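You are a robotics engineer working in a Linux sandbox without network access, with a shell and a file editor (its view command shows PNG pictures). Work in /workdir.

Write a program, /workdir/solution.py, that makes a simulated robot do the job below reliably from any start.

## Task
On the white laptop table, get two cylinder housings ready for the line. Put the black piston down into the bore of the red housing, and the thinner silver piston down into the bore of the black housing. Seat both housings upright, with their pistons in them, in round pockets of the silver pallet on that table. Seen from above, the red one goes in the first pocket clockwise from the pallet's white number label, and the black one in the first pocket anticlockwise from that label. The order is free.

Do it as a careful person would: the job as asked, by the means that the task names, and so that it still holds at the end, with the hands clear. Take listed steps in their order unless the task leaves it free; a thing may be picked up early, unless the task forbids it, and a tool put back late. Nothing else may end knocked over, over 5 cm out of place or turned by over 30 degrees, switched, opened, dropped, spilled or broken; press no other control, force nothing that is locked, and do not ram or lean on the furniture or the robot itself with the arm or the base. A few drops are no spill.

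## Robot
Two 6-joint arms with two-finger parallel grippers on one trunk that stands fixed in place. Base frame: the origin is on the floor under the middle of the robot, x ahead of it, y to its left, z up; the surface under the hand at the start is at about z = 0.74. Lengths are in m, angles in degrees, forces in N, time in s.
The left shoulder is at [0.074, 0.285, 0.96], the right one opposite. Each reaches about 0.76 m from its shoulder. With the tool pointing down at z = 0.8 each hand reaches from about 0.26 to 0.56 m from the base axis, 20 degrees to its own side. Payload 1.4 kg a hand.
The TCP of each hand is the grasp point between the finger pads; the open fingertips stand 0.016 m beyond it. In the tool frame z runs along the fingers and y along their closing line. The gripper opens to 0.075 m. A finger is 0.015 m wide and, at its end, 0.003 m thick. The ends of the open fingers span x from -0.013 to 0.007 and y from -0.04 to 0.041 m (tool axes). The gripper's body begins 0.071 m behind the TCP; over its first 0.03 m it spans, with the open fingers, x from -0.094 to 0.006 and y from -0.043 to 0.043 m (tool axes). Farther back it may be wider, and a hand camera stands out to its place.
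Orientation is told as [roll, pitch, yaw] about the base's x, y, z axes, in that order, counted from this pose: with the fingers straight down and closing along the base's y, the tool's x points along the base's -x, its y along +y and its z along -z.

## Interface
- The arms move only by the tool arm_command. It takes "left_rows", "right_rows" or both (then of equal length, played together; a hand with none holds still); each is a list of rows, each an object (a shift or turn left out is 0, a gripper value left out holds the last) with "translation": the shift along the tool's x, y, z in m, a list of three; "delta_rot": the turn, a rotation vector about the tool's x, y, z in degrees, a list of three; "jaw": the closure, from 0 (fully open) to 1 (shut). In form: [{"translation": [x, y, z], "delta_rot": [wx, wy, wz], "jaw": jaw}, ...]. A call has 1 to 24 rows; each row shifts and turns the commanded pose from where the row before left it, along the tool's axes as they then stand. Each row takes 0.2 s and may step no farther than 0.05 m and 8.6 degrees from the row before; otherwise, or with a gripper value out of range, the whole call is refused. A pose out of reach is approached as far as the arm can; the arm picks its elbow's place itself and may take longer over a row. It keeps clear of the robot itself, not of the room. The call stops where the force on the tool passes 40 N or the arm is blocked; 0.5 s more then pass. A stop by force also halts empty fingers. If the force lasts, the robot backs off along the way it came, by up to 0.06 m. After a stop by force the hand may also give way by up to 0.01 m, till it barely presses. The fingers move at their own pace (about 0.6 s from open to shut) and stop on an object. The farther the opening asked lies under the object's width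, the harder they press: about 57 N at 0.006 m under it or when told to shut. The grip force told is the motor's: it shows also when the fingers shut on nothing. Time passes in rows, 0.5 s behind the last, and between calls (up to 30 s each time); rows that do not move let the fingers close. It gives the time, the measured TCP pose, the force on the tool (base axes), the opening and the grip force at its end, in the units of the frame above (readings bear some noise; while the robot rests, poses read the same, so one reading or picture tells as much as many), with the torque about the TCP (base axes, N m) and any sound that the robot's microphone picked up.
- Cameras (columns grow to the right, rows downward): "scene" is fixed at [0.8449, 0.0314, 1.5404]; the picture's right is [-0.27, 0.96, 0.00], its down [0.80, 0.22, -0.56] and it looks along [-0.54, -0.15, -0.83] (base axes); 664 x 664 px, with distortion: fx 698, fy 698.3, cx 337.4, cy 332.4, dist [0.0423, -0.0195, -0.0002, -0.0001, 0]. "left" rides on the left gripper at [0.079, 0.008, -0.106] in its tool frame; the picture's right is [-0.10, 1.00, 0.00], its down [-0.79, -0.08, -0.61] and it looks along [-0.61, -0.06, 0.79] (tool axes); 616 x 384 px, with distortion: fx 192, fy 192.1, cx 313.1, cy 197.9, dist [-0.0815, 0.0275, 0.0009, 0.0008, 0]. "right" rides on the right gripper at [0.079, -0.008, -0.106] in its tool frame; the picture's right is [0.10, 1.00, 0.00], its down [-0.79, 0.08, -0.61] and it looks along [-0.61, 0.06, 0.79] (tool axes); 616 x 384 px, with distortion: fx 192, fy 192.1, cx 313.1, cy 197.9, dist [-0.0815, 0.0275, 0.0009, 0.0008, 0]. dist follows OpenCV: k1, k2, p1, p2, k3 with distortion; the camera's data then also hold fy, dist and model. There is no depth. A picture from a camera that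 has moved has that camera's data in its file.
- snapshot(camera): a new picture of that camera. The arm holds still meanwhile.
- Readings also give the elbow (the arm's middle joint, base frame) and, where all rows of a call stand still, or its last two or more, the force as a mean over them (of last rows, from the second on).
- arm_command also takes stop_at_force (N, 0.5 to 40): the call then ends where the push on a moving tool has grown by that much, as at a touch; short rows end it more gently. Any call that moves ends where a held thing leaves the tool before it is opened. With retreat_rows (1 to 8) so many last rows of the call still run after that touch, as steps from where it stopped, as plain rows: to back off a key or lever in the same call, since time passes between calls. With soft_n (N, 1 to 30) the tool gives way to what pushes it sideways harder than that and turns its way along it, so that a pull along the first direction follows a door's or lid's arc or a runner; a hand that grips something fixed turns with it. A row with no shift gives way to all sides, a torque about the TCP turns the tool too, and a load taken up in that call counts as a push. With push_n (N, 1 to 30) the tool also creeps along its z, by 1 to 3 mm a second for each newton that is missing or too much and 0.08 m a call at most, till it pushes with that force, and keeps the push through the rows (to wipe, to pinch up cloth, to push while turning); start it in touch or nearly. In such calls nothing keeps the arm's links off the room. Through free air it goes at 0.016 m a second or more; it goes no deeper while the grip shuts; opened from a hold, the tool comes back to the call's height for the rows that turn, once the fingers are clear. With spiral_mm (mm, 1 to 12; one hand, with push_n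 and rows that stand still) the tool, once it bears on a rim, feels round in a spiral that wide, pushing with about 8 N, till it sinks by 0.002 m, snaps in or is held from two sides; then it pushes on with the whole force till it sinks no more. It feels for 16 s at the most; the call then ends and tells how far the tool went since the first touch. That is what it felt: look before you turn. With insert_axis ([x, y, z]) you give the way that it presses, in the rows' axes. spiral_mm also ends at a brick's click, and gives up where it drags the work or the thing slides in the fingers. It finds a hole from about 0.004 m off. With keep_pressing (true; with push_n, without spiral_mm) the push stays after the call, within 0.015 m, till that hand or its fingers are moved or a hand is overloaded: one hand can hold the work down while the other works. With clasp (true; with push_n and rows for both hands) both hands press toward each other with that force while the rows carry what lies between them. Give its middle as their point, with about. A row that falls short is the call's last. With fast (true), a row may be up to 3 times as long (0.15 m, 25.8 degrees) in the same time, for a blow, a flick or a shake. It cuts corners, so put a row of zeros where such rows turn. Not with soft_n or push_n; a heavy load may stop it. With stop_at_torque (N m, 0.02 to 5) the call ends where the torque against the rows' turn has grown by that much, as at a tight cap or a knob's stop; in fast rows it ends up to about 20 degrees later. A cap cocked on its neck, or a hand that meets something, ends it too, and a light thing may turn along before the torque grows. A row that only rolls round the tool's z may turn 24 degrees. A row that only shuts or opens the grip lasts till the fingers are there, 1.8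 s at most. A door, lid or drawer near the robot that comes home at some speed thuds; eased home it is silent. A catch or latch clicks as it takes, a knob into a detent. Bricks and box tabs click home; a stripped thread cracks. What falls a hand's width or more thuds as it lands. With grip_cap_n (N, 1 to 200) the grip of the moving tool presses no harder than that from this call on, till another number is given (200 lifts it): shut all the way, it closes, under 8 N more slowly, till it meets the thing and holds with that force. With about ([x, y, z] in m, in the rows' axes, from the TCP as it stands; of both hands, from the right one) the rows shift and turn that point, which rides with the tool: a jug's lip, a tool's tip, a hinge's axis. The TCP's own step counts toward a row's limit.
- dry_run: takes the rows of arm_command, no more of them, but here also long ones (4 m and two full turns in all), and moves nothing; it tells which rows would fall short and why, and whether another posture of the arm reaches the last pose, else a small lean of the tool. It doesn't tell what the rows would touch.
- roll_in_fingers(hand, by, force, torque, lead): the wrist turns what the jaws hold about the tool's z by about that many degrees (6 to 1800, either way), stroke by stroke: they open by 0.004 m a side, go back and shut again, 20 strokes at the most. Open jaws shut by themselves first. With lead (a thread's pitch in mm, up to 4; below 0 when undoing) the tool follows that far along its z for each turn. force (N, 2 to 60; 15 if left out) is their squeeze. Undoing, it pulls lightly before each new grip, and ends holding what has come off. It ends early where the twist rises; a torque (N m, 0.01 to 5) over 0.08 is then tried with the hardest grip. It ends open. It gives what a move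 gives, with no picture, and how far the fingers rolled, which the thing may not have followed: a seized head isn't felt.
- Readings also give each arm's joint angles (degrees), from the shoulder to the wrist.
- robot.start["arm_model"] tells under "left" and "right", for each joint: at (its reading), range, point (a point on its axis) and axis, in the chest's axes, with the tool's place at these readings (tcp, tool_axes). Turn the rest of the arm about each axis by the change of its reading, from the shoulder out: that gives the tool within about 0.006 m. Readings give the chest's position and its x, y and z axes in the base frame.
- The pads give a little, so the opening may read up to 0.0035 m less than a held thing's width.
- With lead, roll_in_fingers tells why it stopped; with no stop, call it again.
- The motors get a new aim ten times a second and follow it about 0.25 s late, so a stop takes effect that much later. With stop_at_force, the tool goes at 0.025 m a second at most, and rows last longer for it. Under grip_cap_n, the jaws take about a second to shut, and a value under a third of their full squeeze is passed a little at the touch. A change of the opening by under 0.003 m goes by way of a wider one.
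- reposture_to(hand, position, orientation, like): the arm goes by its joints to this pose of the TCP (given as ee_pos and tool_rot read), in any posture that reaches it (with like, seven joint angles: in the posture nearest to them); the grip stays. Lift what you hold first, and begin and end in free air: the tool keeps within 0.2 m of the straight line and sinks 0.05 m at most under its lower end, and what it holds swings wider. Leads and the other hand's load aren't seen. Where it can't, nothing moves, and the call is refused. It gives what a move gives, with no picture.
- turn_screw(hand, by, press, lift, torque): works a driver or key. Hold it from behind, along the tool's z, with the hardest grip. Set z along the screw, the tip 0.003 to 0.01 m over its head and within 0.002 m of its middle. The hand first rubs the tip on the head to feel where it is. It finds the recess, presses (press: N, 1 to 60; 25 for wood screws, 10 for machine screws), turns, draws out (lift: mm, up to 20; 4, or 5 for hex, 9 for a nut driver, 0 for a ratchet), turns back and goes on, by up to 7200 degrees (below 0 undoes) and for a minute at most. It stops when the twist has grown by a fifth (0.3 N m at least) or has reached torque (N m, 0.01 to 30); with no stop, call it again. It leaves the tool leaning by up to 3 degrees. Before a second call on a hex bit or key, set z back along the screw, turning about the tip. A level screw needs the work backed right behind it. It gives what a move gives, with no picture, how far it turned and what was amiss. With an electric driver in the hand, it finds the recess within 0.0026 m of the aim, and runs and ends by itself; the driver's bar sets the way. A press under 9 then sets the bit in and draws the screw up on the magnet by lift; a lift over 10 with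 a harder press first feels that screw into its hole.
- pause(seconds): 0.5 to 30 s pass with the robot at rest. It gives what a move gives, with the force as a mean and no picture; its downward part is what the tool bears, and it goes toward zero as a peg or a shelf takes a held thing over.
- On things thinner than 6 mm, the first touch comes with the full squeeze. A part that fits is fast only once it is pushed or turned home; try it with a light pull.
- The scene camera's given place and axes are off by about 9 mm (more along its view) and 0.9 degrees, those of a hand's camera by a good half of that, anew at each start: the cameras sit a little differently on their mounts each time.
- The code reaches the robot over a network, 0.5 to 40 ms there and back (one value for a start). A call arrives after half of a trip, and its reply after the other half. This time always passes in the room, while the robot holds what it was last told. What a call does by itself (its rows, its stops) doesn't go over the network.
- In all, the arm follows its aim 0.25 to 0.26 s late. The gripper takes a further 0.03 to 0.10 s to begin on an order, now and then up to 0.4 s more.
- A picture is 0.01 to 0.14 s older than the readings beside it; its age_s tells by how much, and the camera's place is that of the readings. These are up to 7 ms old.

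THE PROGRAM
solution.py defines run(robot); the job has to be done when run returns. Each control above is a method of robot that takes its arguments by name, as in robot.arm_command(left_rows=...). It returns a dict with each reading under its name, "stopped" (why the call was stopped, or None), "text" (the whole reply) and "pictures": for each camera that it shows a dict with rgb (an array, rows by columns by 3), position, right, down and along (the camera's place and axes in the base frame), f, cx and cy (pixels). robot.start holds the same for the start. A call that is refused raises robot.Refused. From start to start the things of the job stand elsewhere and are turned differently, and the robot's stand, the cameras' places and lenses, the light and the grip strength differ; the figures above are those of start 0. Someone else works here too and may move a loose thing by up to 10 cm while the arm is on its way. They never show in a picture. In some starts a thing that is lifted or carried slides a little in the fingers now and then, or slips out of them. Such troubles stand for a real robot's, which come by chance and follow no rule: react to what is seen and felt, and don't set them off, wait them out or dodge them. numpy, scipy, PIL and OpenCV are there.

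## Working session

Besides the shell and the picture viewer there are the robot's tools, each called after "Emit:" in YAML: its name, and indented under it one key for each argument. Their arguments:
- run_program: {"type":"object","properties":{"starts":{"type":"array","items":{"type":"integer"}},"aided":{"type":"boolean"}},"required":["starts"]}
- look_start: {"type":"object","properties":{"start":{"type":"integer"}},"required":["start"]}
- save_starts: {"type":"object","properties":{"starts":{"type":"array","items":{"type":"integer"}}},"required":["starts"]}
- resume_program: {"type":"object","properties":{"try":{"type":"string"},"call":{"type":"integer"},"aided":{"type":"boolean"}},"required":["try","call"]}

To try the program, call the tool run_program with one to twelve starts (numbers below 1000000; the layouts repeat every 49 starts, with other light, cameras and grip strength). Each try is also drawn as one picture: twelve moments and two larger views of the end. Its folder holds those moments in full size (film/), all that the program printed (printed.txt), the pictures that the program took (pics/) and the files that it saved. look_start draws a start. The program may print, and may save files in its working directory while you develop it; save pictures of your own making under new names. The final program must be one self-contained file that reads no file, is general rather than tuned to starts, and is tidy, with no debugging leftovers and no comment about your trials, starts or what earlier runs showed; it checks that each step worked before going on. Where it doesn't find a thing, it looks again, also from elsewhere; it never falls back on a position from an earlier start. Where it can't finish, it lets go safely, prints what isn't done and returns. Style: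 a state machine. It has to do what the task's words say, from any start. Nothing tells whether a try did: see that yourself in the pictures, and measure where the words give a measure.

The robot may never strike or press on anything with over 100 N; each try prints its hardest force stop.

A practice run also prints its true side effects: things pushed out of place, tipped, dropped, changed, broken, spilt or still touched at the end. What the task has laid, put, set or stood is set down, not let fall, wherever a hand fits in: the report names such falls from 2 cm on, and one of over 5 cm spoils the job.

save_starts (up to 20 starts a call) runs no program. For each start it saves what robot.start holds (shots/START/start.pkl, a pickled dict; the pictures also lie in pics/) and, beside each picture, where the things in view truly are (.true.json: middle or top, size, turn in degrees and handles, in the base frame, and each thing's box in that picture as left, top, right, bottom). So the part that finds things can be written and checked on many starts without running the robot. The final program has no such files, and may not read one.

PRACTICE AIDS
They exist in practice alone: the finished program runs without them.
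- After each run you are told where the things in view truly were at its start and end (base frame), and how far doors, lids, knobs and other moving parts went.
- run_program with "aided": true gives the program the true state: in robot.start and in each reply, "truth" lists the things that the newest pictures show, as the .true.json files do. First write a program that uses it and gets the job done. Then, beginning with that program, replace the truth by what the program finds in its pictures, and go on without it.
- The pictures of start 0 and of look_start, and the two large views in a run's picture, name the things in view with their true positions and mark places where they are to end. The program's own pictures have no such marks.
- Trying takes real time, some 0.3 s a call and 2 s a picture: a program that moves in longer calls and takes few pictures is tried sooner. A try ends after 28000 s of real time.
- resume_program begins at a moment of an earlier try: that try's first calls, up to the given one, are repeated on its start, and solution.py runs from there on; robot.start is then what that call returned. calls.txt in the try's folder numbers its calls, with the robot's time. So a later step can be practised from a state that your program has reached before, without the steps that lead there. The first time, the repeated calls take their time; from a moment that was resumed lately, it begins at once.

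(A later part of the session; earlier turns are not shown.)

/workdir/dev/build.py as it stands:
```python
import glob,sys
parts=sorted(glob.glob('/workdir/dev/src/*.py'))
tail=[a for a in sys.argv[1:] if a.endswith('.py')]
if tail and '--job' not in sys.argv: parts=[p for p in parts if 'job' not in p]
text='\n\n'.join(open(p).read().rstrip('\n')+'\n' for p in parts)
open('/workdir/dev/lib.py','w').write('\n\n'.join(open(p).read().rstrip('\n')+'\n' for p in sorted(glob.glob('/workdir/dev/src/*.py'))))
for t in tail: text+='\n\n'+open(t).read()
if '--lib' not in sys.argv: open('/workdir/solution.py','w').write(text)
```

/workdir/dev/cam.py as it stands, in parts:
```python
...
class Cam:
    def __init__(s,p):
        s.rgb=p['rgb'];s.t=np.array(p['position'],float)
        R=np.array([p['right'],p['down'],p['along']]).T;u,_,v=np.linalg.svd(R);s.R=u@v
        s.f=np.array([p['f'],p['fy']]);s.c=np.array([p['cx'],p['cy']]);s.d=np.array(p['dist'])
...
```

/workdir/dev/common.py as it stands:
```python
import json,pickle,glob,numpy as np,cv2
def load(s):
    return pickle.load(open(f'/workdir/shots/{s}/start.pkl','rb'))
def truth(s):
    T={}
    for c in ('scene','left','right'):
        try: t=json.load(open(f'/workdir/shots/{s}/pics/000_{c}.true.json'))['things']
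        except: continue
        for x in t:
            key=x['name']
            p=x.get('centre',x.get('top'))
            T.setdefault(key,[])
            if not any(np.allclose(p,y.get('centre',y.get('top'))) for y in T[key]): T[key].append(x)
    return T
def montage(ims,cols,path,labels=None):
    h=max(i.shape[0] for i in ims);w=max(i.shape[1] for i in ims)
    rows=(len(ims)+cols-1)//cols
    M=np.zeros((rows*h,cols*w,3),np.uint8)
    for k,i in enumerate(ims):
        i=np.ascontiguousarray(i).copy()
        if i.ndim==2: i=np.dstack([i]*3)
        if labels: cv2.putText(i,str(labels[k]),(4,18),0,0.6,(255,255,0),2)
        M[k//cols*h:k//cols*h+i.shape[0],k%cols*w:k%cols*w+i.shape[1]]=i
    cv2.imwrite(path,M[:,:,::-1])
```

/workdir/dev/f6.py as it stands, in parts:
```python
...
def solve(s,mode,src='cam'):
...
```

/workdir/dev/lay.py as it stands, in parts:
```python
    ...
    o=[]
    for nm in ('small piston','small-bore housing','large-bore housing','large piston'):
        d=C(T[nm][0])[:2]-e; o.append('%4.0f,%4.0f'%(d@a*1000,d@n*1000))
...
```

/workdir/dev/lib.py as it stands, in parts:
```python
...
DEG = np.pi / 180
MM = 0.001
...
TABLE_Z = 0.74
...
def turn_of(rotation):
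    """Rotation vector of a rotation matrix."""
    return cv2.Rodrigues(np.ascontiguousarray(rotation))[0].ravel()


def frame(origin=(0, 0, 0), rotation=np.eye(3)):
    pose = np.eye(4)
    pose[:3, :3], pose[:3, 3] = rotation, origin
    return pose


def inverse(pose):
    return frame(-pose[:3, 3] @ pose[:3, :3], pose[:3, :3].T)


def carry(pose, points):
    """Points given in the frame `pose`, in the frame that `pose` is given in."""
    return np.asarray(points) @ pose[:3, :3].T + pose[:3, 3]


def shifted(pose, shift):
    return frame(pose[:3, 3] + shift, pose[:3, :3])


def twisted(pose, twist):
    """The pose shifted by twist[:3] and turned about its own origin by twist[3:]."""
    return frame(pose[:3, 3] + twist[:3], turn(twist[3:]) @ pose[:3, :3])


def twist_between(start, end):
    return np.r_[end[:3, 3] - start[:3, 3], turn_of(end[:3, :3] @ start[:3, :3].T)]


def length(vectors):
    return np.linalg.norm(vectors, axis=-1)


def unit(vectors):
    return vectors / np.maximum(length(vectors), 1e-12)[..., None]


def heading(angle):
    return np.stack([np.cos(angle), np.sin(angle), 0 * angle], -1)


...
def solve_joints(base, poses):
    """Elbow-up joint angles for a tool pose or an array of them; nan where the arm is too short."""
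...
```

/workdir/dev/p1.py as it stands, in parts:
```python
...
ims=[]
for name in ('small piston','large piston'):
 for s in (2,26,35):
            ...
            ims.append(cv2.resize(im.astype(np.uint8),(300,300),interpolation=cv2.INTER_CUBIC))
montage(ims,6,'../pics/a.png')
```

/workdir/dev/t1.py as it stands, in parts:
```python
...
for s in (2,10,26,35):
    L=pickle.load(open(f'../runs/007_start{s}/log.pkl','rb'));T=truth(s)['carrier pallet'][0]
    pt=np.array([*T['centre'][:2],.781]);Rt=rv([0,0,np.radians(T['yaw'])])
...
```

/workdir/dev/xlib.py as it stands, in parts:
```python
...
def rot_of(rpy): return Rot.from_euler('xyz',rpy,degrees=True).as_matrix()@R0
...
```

```bash
cd /workdir/dev; python - <<'E'
from lib import *;from common import *;from xlib import rot_of;from f4 import NOM;from cam import Cam
np.set_printoptions(precision=3,suppress=True)
for h,sg in(('right',1),('left',-1)):
  M=frame(*NOM[h]);print(np.round(M,5).tolist());D=[];W=[];JJ=[];b=np.array([.06,-.3*sg,.96])
  for s in range(60):
    st=load(s);T=frame(st[h+'_ee_pos'],rot_of(st[h+'_tool_rot']));c=Cam(st['pictures'][h]);T2=frame(c.t,c.R)@inverse(M)
    q=solve_joints(b,T);D.append((solve_joints(b,T2)-q)/DEG);W.append(twist_between(T,T2)*np.r_[[1000]*3,[57.3]*3])
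    j=np.array(st[h+'_joint angles'])[[0,1,3,4,5,6]];j[4]-=90;j*=[sg,1,1,1,sg,sg];JJ.append(j-q/DEG)
  print(np.std(D,0),np.std(W,0),np.std(JJ,0));print(np.corrcoef(np.array(W).T))
L=pickle.load(open('../runs/009_start35/log.pkl','rb'));M=frame(*NOM['right']);b=np.array([.06,-.3,.96])
for run in('009_start35','008_start2'):
 for e in pickle.load(open(f'../runs/{run}/log.pkl','rb')):
  if 'snap' in e and 'right' in e['snap']['pictures']:
    st=e['r'];h='right';T=frame(st[h+'_ee_pos'],rot_of(st[h+'_tool_rot']));c=Cam(e['snap']['pictures'][h]);T2=frame(c.t,c.R)@inverse(M)
    qc=e['qc']-[0,0,0,0,np.pi/2,0]
    print((solve_joints(b,T2)-solve_joints(b,T))/DEG,twist_between(T,T2)*np.r_[[1000]*3,[57.3]*3],(qc-solve_joints(b,T))/DEG)
E
```

```text
[[0.09727, -0.78704, -0.60918, 0.07941], [0.99526, 0.07686, 0.05961, -0.00776], [-0.0001, -0.61209, 0.79079, -0.10605], [0.0, 0.0, 0.0, 1.0]]
[0.131 0.157 0.178 0.076 0.058 0.134] [0.661 0.684 0.208 0.06  0.057 0.057] [0.04  0.045 0.052 0.049 0.039 0.054]
[[ 1.     0.105 -0.019 -0.038 -0.019 -0.025]
 [ 0.105  1.     0.15   0.003 -0.379  0.058]
 [-0.019  0.15   1.     0.245 -0.223 -0.015]
 [-0.038  0.003  0.245  1.     0.065 -0.316]
 [-0.019 -0.379 -0.223  0.065  1.     0.047]
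 [-0.025  0.058 -0.015 -0.316  0.047  1.   ]]
[[-0.09766, -0.78704, -0.60913, 0.07946], [0.99522, -0.07725, -0.05975, 0.00781], [-3e-05, -0.61205, 0.79082, -0.1058], [0.0, 0.0, 0.0, 1.0]]
[0.057 0.091 0.116 0.082 0.054 0.063] [0.392 0.299 0.267 0.061 0.053 0.059] [0.032 0.048 0.062 0.05  0.042 0.048]
[[ 1.     0.127 -0.284  0.107 -0.328  0.179]
 [ 0.127  1.     0.082  0.148 -0.217  0.194]
 [-0.284  0.082  1.    -0.226 -0.21   0.056]
 [ 0.107  0.148 -0.226  1.     0.08  -0.072]
 [-0.328 -0.217 -0.21   0.08   1.    -0.09 ]
 [ 0.179  0.194  0.056 -0.072 -0.09   1.   ]]
[-0.068 -0.128  0.222 -0.132 -0.007 -0.182] [-0.036 -0.681  0.024  0.021 -0.033  0.114] [ 0.217 -0.767  0.171 -0.107 -0.087  0.165]
[-0.069 -0.128  0.231 -0.117  0.016 -0.173] [-0.115 -0.771  0.003 -0.008 -0.018  0.104] [ 0.24  -0.775  0.185 -0.112  0.012  0.188]
[-0.051 -0.09   0.15  -0.073  0.011 -0.164] [-0.048 -0.586  0.051 -0.005 -0.014  0.113] [ 0.187 -0.759  0.16  -0.205 -0.085  0.135]
[-0.089 -0.204  0.289 -0.17  -0.034 -0.182] [-0.026 -0.765  0.301  0.06  -0.068  0.092] [ 0.181 -0.812  0.17   0.237 -0.092  0.129]
[-0.067 -0.151  0.2   -0.074  0.017 -0.176] [-0.109 -0.77   0.314 -0.007 -0.028  0.109] [ 0.173 -0.753  0.063  0.286 -0.092  0.121]
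[ 0.044  0.177 -0.303  0.145 -0.046  0.129] [ 0.439  0.772  0.342  0.052  0.036 -0.077] [ 0.099  0.438 -0.499  0.247  0.082  0.277]
[ 0.033  0.184 -0.252  0.075  0.004 -0.071] [ 0.373  0.55  -0.21  -0.01  -0.017  0.1  ] [ 0.296  0.727 -0.761 -0.007 -0.186 -0.455]
[ 0.09   0.083 -0.117  0.024 -0.023  0.102] [ 0.287  0.649  0.068  0.019  0.025 -0.007] [-0.135 -0.605  0.063  0.176 -0.298  0.276]
[ 0.087  0.102 -0.201  0.08   0.015  0.123] [ 0.371  0.714  0.15  -0.005  0.037 -0.023] [ 0.086  0.537 -0.197 -0.502 -0.542 -0.547]
[ 0.05   0.092 -0.146  0.012 -0.026  0.084] [ 0.27   0.587 -0.031  0.023  0.002 -0.027] [ 0.247  0.742 -0.452  0.16   0.414 -0.398]
[ 0.044  0.175 -0.286  0.169  0.03   0.008] [ 0.304  0.471  0.256 -0.058  0.023  0.038] [ 0.19  -0.584  0.146  0.13   0.433  0.203]
[ 0.     0.272 -0.441  0.213  0.009 -0.076] [ 0.605  0.602 -0.073 -0.054  0.019  0.073] [ 0.14   0.526 -0.705  0.173 -0.515 -0.226]
[ 0.048  0.28  -0.4    0.188  0.002  0.074] [ 0.371  0.831 -0.212 -0.04   0.046 -0.026] [-0.099 -0.566  0.066  0.243 -0.227  0.293]
[ 0.018  0.098 -0.107 -0.018  0.016  0.029] [ 0.379  0.415 -0.051  0.007 -0.024 -0.013] [-0.123 -0.648  0.533 -0.578 -0.217  0.28 ]
[ 0.043  0.168 -0.181  0.067  0.083  0.072] [ 0.375  0.454 -0.1   -0.056 -0.011 -0.051] [ 0.27  -0.224  0.424 -0.454  0.553  0.598]
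[ 0.03   0.184 -0.237  0.039  0.035  0.053] [ 0.72   0.56  -0.158 -0.011 -0.019 -0.031] [-0.208  0.386 -0.1   -0.159 -0.512  0.21 ]
[ 0.023  0.201 -0.255  0.092 -0.02   0.017] [ 0.468  0.534 -0.228  0.001  0.048  0.013] [-0.007  0.413 -0.207  0.077 -0.396 -0.125]
[ 0.061  0.268 -0.325  0.112  0.06   0.014] [ 0.571  0.809 -0.145 -0.076  0.004  0.032] [ 0.203 -0.546  0.094  0.698  0.38   0.468]
[ 0.076  0.134 -0.212  0.104  0.097  0.022] [ 0.448  0.447  0.028 -0.088  0.005  0.018] [-0.221 -0.842  0.804 -0.869 -0.597 -0.071]
[ 0.12   0.1   -0.155  0.033  0.067  0.161] [ 0.074  0.901 -0.005 -0.033 -0.001 -0.048] [ 0.292  0.39  -0.36   0.377  0.611  0.422]
[ 0.018  0.257 -0.424  0.159 -0.011  0.011] [ 0.404  0.93  -0.107  0.017  0.003  0.008] [ 0.096  0.546 -0.258 -0.13   0.29  -0.323]
[-0.003  0.224 -0.303  0.073 -0.034  0.003] [ 0.692  0.762 -0.35   0.024  0.014  0.017] [ 0.184  0.541  0.582 -0.724  0.035  0.047]
[ 0.1    0.098 -0.111 -0.006  0.102  0.036] [ 0.227  0.746 -0.212 -0.043 -0.033  0.004] [-0.127  0.598  0.68  -0.78   0.013  0.135]
[ 0.056  0.104 -0.249  0.201  0.097  0.06 ] [ 0.155  0.389  0.056 -0.036  0.053 -0.055] [ 0.085  0.458  0.735 -0.594  0.133  0.155]
[ 0.062  0.15  -0.243  0.131  0.048  0.034] [ 0.367  0.556 -0.311 -0.012  0.038  0.005] [-0.218  0.723  0.968 -0.694 -0.098  0.129]
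[ 0.068  0.164 -0.289  0.21  -0.008 -0.004] [ 0.272  0.776 -0.323 -0.011  0.084  0.076] [ 0.119  0.665  0.228  0.005 -0.045 -0.029]
```

```bash
cd /workdir/dev; cat > src/20_edges.py <<'E'
# ---------------------------------------------------------------- pictures and outline fitting
# An outline is an array of edge samples: point, tangent, outward normal and the sign of the
# step in brightness along that normal (0 where either may show).

GREY = np.array([0.3, 0.5, 0.2], np.float32)


def camera_pose(picture):
    axes = np.array([picture["right"], picture["down"], picture["along"]]).T
    left, _, right = np.linalg.svd(axes)
    return frame(picture["position"], left @ right)


class View:
    """A picture with its lens and the camera's pose; `hidden` marks what the fingers cover."""

    def __init__(self, picture, pose):
        self.rgb = picture["rgb"].astype(np.float32)
        self.pose = pose
        self.focal = np.array([picture["f"], picture["fy"]])
        self.middle = np.array([picture["cx"], picture["cy"]])
        self.lens = np.array(picture["dist"], float)
        self.size = np.array(self.rgb.shape[1::-1])
        self.hidden = np.zeros(self.rgb.shape[:2], np.uint8)

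    @property
    def eye(self):
        return self.pose[:3, 3]

    def project(self, points):
        local = (points - self.eye) @ self.pose[:3, :3]
        x, y = (local[..., i] / np.maximum(local[..., 2], 1e-4) for i in (0, 1))
        k1, k2, p1, p2, k3 = self.lens
        r2 = np.minimum(x * x + y * y, 1.2 * np.sum((self.middle / self.focal) ** 2))
        gain = 1 + r2 * (k1 + r2 * (k2 + r2 * k3)) + 2 * (p1 * y + p2 * x).clip(-0.01, 0.01)
        return np.stack([x * gain + p2 * r2, y * gain + p1 * r2], -1) * self.focal + self.middle

    def on_level(self, pixels, z):
        """Where the rays through these pixels meet the level plane at height z."""
        flat = (np.reshape(pixels, (-1, 1, 2)) - self.middle) / self.focal
        flat = cv2.undistortPoints(flat, np.eye(3), self.lens)[:, 0]
        rays = np.c_[flat, np.ones(len(flat))] @ self.pose[:3, :3].T
        return self.eye + rays * ((z - self.eye[2]) / np.minimum(rays[:, 2:], -1e-3))

    def shows(self, pixels, border=3):
        inside = np.all((pixels >= border) & (pixels < self.size - border), -1)
        columns, rows = np.moveaxis(np.clip(pixels, 0, self.size - 1).astype(int), -1, 0)
        return inside & (self.hidden[rows, columns] == 0)

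    def scale(self, point):
        """Pixels per metre at a point."""
        return self.focal[0] / length(point - self.eye)


def sample(image, pixels, method=cv2.INTER_LINEAR):
    grid = np.atleast_2d(np.clip(pixels, -1e4, 1e4)).astype(np.float32)
    grid = grid.reshape(len(grid), -1, 2)
    values = cv2.remap(image, grid, None, method, borderMode=cv2.BORDER_REPLICATE)
    return values.reshape(pixels.shape[:-1] + image.shape[2:])


def ring(radius, z, count, sign, centre=(0, 0)):
    out = heading((np.arange(count) + 0.5) * 2 * np.pi / count)
    return np.c_[radius * out + [*centre, z], np.cross(Z, out), out, np.full(count, sign)]


def line(start, end, count, out, sign):
    start, end = np.array(start, float), np.array(end, float)
    points = start + np.outer((np.arange(count) + 0.5) / count, end - start)
    return np.c_[points, np.tile([*unit(end - start), *out, sign], (count, 1))]


def polygon(corners, spacing, sign):
    """Level polygon through corners given anticlockwise."""
    corners = np.c_[corners, np.zeros(len(corners))]
    return np.vstack([line(a, b, max(2, int(length(b - a) / spacing)), np.cross(unit(b - a), Z), sign)
                      for a, b in zip(corners, np.roll(corners, -1, 0))])


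def in_picture(view, edges, pose):
    """Edge samples as points in the room, as pixels, and as unit normals in the picture."""
    points = carry(pose, edges[:, :3])
    pixels = view.project(points)
    along, out = (view.project(points + 1e-4 * edges[:, i:i + 3] @ pose[:3, :3].T) - pixels for i in (3, 6))
    normals = unit(along)[:, ::-1] * [1, -1]
    return points, pixels, normals * np.sign(np.sum(normals * out, 1))[:, None]


def nearest_steps(image, pixels, normals, signs, reach):
    """Offset along each normal to the most telling step in brightness, and that step's height."""
    offsets = np.arange(-reach - 1.5, reach + 1.6, 0.5)
    rays = pixels[:, None] + offsets[:, None] * normals[:, None]
    sideways = (normals[:, ::-1] * [0.7, -0.7])[:, None]
    profile = sum(sample(image, rays + k * sideways, cv2.INTER_CUBIC) for k in (-1, 0, 1)) / 3
    slope = profile[:, 2:] - profile[:, :-2]
    slope = np.where(signs[:, None] == 0, np.abs(slope), slope * signs[:, None])
    before, peak, after, offsets = slope[:, :-2], slope[:, 1:-1], slope[:, 2:], offsets[2:-2]
    merit = peak * ((peak >= before) & (peak >= after) & (peak > 0)) * np.exp(-0.5 * (offsets / reach) ** 2)
    best = (np.arange(len(pixels)), merit.argmax(1))
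    bend = np.minimum((before - 2 * peak + after)[best], -1e-6)
    found = merit[best] > 0
    return found * (offsets[best[1]] + 0.25 * (before - after)[best] / bend), found * peak[best]


@dataclass
class Fit:
    pose: np.ndarray
    covariance: np.ndarray      # of a twist of the pose
    support: float              # share of the visible samples that lie on an edge
    seen: float                 # share of the samples that are visible


def fit_outline(view, shape, guess, spread, axes=np.eye(3), reach=4.0):
    """Pose at which a shape's outline lies on the picture's edges.

    `spread` says how far the pose may be from the guess, along and about `axes`.
    """
    image = view.rgb @ shape.channel
    basis = np.kron(np.eye(2), axes)
    prior = basis @ np.diag(np.asarray(spread) ** -2.0) @ basis.T
    pose = guess
    for reach in (reach, reach, 0.5 * reach + 0.75, 1.5, 1.5, 1.5):
        edges = shape.outline(carry(inverse(pose), view.eye))
        points, pixels, normals = in_picture(view, edges, pose)
        offsets, steps = nearest_steps(image, pixels, normals, edges[:, 9], reach)
        visible = view.shows(pixels)
        trust = visible * steps ** 2 / (steps ** 2 + shape.faint ** 2)
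        moves = np.array([axis + 0 * points for axis in np.eye(3)] + [np.cross(axis, points - pose[:3, 3]) for axis in np.eye(3)])
        slopes = np.sum((view.project(points + 1e-5 * moves) - pixels) * normals, -1).T / 1e-5
        twist, pull = np.zeros(6), prior @ twist_between(pose, guess)
        for tolerance in np.array([1, 0.5, 0.25, 0.25, 0.25]) * reach:
            weights = trust / (1 + ((offsets - slopes @ twist) / tolerance) ** 2)
            information = slopes.T @ (slopes * weights[:, None]) / 0.5 ** 2 + prior
            twist = np.linalg.solve(information, slopes.T @ (weights * offsets) / 0.5 ** 2 + pull)
        pose = twisted(pose, twist)
    return Fit(pose, np.linalg.inv(information), weights.sum() / max(visible.sum(), 1), visible.mean())


def best_shift(view, shape, guess, shifts):
    """The guess moved by that one of the shifts at which its outline meets the most edges."""
    image = cv2.GaussianBlur(view.rgb @ shape.channel, (0, 0), 0.8)
    edges = shape.outline(carry(inverse(guess), view.eye))
    points, _, normals = in_picture(view, edges, guess)
    pixels = view.project(points + shifts[:, None])
    steps = sample(image, pixels + normals) - sample(image, pixels - normals)
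    steps = np.where(edges[:, 9] == 0, 0.5 * np.abs(steps), steps * edges[:, 9])
    scores = np.mean(np.tanh(steps / (3 * shape.faint)) * view.shows(pixels), 1)
    return shifted(guess, shifts[scores.argmax()]), scores.max()


def grid(*axes):
    return np.stack(np.meshgrid(*axes, indexing="ij"), -1).reshape(-1, len(axes))


def span(half, step):
    count = int(round(half / step))
    return np.arange(-count, count + 1) * step
E
cat > src/30_shapes.py <<'E'
# ---------------------------------------------------------------- the things and their outlines

@dataclass(frozen=True)
class Turned:
    """A turned part: cylinders (radius, foot, top) stacked on its z axis, and rings on its top face."""
    cylinders: tuple
    rings: tuple                # (radius, sign)
    tint: tuple = tuple(GREY)
    faint: float = 6.0          # a step in brightness that is only half believed
    shiny: bool = False

    @property
    def channel(self):
        return np.array(self.tint, np.float32)

    @property
    def radius(self):
        return self.cylinders[0][0]

    @property
    def height(self):
        return self.cylinders[-1][2]

    def outline(self, eye):
        edges, distance = [], max(length(eye[:2]), 1e-6)
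        for radius, foot, top in self.cylinders:
            for z, beyond in ((foot, eye[2] < foot), (top, eye[2] > top)):
                circle = ring(radius, z, int(12 + 1500 * radius), 1)
                crease = beyond & (circle[:, 6:8] @ eye[:2] > radius)
                if self.shiny and z == top:
                    circle[:, 9] = np.where(crease, -1, 0)
                elif z == foot > 0 and not self.shiny:
                    continue
                edges.append(circle if self.shiny else circle[~crease])
            if distance > radius and top - foot > 5 * MM:
                for side in (-1, 1):
                    out = heading(np.arctan2(eye[1], eye[0]) + side * np.arccos(radius / distance))
                    count = int(600 * (top - foot) * distance / length(eye)) + 1
                    edges.append(line(radius * out + foot * Z, radius * out + top * Z, count, out, 1))
        edges += [ring(radius, self.height, int(8 + 1500 * radius), sign) for radius, sign in self.rings]
        edges = np.vstack(edges)
        return edges[~self.covers(edges[:, :3], eye)]

    def covers(self, points, eye):
        """Whether the part stands between each point and the eye."""
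        rays, covered = eye - points, np.zeros(len(points), bool)
        rise = np.where(np.abs(rays[:, 2]) < 1e-9, 1e-9, rays[:, 2])
        closest = -np.sum(points[:, :2] * rays[:, :2], 1) / np.maximum(length(rays[:, :2]) ** 2, 1e-12)
        for radius, foot, top in self.cylinders:
            ends = np.sort((np.array([[foot + 1e-5], [top - 1e-5]]) - points[:, 2]) / rise, 0).clip(0, 1)
            nearest = points + np.clip(closest, *ends)[:, None] * rays
            covered |= (ends[1] > ends[0]) & (length(nearest[:, :2]) < radius - 0.05 * MM)
        return covered


HOUSING_BODY = ((20 * MM, 0, 25 * MM),)
BORE_FLOOR = 3 * MM
RED_HOUSING = Turned(HOUSING_BODY, ((10.5 * MM, -1),), tint=(-0.5, 1, 0))
BLACK_HOUSING = Turned(HOUSING_BODY, ((8.5 * MM, 1),))
SILVER_HOUSING = Turned(HOUSING_BODY, ((10.5 * MM, 1),), faint=3.0, shiny=True)
BLACK_PISTON = Turned(((10 * MM, 0, 3 * MM), (4 * MM, 3 * MM, 24 * MM)), (), tint=(1, 0, 0))
SILVER_PISTON = Turned(((8 * MM, 0, 3 * MM), (4 * MM, 3 * MM, 24 * MM)), ((2.2 * MM, 1),), faint=3.0, shiny=True)


class Pallet:
    """The pallet's top face; its x axis points at the number label."""
    channel, faint = GREY, 6.0
    top_z = 0.781
    half_size = np.array([62, 88.5]) * MM
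    pocket = np.array([34, 55.5]) * MM
    pocket_depth = 4 * MM
    edges = np.vstack(
        [ring(20.6 * MM, 0.25 * MM, 48, 1, (sx * 34 * MM, sy * 55.5 * MM)) for sx in (-1, 1) for sy in (-1, 1)]
        + [ring(4.1 * MM, 0, 12, 1, (sx * 11 * MM, sy * 72.5 * MM)) for sx in (-1, 1) for sy in (-1, 1)]
        + [ring(2.6 * MM, 0, 12, 1),
           polygon(np.array([[41, -23.2], [56.6, -23.2], [56.6, 27.2], [41, 27.2]]) * MM, 2 * MM, -1),
           polygon(np.array([[57.2, -71.3], [57.2, 71.3], [46.2, 82.3], [-46.2, 82.3], [-57.2, 71.3],
                             [-57.2, -71.3], [-46.2, -82.3], [46.2, -82.3]]) * MM, 4 * MM, 0)])

    @classmethod
    def outline(cls, eye):
        return cls.edges


@dataclass
class Fingers:
    """The two fingers at a given opening, in the tool frame."""
    width: float
    channel, faint = GREY, 8.0
    # One finger, with y counted outward from its pad: three corners of its back, three of its pad.
    corners = np.array([[6.7, 2.8, 15.3], [6.8, 7.6, -11.7], [7, 18.2, -37.5],
                        [-1.9, 0, 16.8], [-15, 0, 3.4], [-31.7, 0, -22.1]]) * MM

    def placed(self, points, side):
        return (points + 0.5 * self.width * Y) * [1, side, 1]

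    def outline(self, eye):
        edges = []
        for side in (-1, 1):
            corners = self.placed(self.corners, side)
            for first, count, out in ((0, 12, 1), (1, 10, 1), (3, 5, -1), (4, 8, -1)):
                start, step = corners[first], corners[first + 1] - corners[first]
                edges.append(line(start + 0.12 * step, start + 0.85 * step, count, side * out * Y, 1))
            tip = corners[0] - side * 1.4 * MM * Y
            edges.append(line(tip - 0.3 * MM * Y, tip + 0.3 * MM * Y, 3, Z, 1))
        return np.vstack(edges)

    def hide(self, view, tool):
        """Mark in a hand camera's view what the fingers cover."""
        root = np.array([[7, 32, -66], [7, 0, -66], [-75, 0, -66], [7, 0, -12]]) * MM
        tip = np.r_[self.corners[[0, 1, 3, 4]], [[6.7 * MM, 0, 15.3 * MM], root[3]]]
        for side, block in itertools.product((-1, 1), (tip, np.r_[self.corners[[1, 2, 4, 5]], root])):
            pixels = view.project(carry(tool, self.placed(block, side))).clip(-2000, 2000)
            cv2.fillConvexPoly(view.hidden, cv2.convexHull(np.round(pixels).astype(np.int32)), 1)
        view.hidden = cv2.dilate(view.hidden, np.ones((4, 4), np.uint8))
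E
cat > viz.py <<'E'
from lib import *
from common import montage,load,truth
import pickle
np.set_printoptions(precision=2,suppress=True,linewidth=200)
def show(view,items,size=300,pad=8,gain=None,box=None):
    U=[];W=[]
    for shape,pose in items:
        e=shape.outline(carry(inverse(pose),view.eye));P,uv,n=in_picture(view,e,pose)
        off,st=nearest_steps(view.rgb@shape.channel,uv,n,e[:,9],1.5)
        U.append(uv);W.append(np.where(view.shows(uv),st**2/(st**2+shape.faint**2)/(1+(off/.375)**2),-1))
    uv=np.vstack(U);w=np.concatenate(W)
    c=(uv.min(0)+uv.max(0))/2;h=(uv.max(0)-uv.min(0)).max()/2+pad
    if box: c,h=np.array(box[:2]),box[2]
    z=size/(2*h);lo=c-h
    im=cv2.warpAffine(view.rgb,np.float32([[z,0,-lo[0]*z],[0,z,-lo[1]*z]]),(size,size),flags=cv2.INTER_CUBIC).clip(0,255)
    im=(255*(im/255)**.6 if gain is None else np.clip(150+(im/(np.median(im.reshape(-1,3),0)+1)-1)*150*gain,0,255)).astype(np.uint8)
    for a,k in zip(uv,w): cv2.circle(im,tuple(((a-lo)*z*8).clip(-1e5,1e5).astype(int)),8,(0,255,0) if k>.3 else (255,0,0) if k>=0 else (0,0,255),-1,cv2.LINE_AA,3)
    return im
E
python build.py --lib; cat > p2.py <<'E'
from viz import *
ims=[];res={}
SH={'small piston':SILVER_PISTON,'large piston':BLACK_PISTON,'small-bore housing':BLACK_HOUSING,'large-bore housing':RED_HOUSING}
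for name,sh in SH.items():
 for s in (2,35,26):
    L=pickle.load(open(f'../runs/007_start{s}/log.pkl','rb'))
    for e in L:
        if 'snap' in e and e['tag']==name:
            P=e['snap']['pictures']['right'];v=View(P,camera_pose(P));c=np.array(truth(s)[name][0]['centre']);c[2]=TABLE_Z
            g,sc=best_shift(v,sh,frame(c),grid(span(.03,.001),span(.03,.001),[0]))
            f=fit_outline(v,sh,g,[.01]*3+[.015]*3,reach=3)
            print(name,s,round(sc,2),round(f.support,2),(f.pose[:3,3]-c)*1000,np.sqrt(np.diag(f.covariance))[:3]*1000,turn_of(f.pose[:3,:3])/DEG)
            ims.append(show(v,[(sh,f.pose)],gain=2 if sh.shiny else None))
montage(ims,6,'../pics/a.png')
E
python p2.py
```

```text
small piston 2 0.76 0.46 [-0.72  7.21  1.5 ] [1.4  0.2  1.76] [ 0.04 -0.18 -0.  ]
small piston 2 0.78 0.44 [-1.56  5.63  1.11] [1.   0.16 1.15] [ 0.06 -0.09  0.  ]
small piston 35 0.61 0.35 [ 0.33  4.17 -4.  ] [1.49 0.23 3.06] [-0.22  0.26  0.  ]
small piston 35 0.55 0.42 [-0.64  4.5  -0.87] [0.95 0.16 1.72] [0.13 0.02 0.  ]
small piston 26 0.62 0.38 [ 20.53  -3.6  -12.8 ] [1.81 0.25 2.72] [ 0.11 -0.29  0.  ]
small piston 26 0.5 0.35 [13.74 -5.05 -7.19] [1.3  0.22 1.74] [-0.18 -0.37  0.  ]
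large piston 2 0.93 0.76 [ 0.68  9.25 -2.54] [1.03 0.34 1.58] [ 0.39 -0.19 -0.  ]
large piston 2 0.94 0.76 [-1.04  8.77  0.29] [0.74 0.26 0.98] [ 0.41 -0.25 -0.  ]
large piston 35 0.95 0.84 [11.38  0.69 -9.78] [1.38 0.14 1.19] [ 0.22 -0.11 -0.  ]
large piston 35 0.93 0.83 [ 9.04  1.22 -7.39] [0.97 0.13 0.79] [ 0.25  0.   -0.  ]
large piston 26 0.94 0.62 [18.36  5.7  -1.35] [1.4  0.52 1.61] [ 0.36 -0.72  0.  ]
large piston 26 0.93 0.53 [12.76  4.36 -1.83] [1.02 0.4  1.12] [ 0.7  -0.69 -0.  ]
small-bore housing 2 0.9 0.8 [-4.34  8.37  2.85] [0.25 0.2  0.66] [ 0.68 -0.23  0.  ]
small-bore housing 2 0.88 0.76 [-4.88  7.95  2.99] [0.22 0.17 0.41] [ 0.94 -0.45  0.  ]
small-bore housing 35 0.81 0.76 [ 0.08  3.15 -6.74] [0.27 0.18 0.67] [-0.07  0.24  0.  ]
small-bore housing 35 0.75 0.73 [ 1.02  2.3  -6.99] [0.24 0.16 0.46] [-0.27  0.07 -0.  ]
small-bore housing 26 0.88 0.62 [ 8.27 11.84 -3.78] [0.32 0.26 0.71] [ 0.9  -1.23 -0.  ]
small-bore housing 26 0.82 0.56 [ 5.68  8.77 -3.89] [0.28 0.23 0.5 ] [ 0.81 -1.26  0.  ]
large-bore housing 2 0.69 0.62 [-1.83  6.84  3.29] [0.49 0.16 0.44] [ 0.03  0.6  -0.  ]
large-bore housing 2 0.65 0.61 [-3.73  6.42  2.75] [0.36 0.13 0.29] [ 0.26  0.86 -0.  ]
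large-bore housing 35 0.7 0.62 [ 3.69  3.11 -7.31] [0.43 0.16 0.6 ] [0.25 0.29 0.  ]
large-bore housing 35 0.67 0.58 [ 3.9   2.57 -6.12] [0.36 0.14 0.39] [-0.19  0.75  0.  ]
large-bore housing 26 0.71 0.56 [ 9.8   3.38 -1.25] [0.37 0.21 0.63] [ 0.35 -0.18 -0.  ]
large-bore housing 26 0.7 0.52 [ 7.48  2.66 -2.38] [0.29 0.19 0.44] [ 0.05 -0.4  -0.  ]
```

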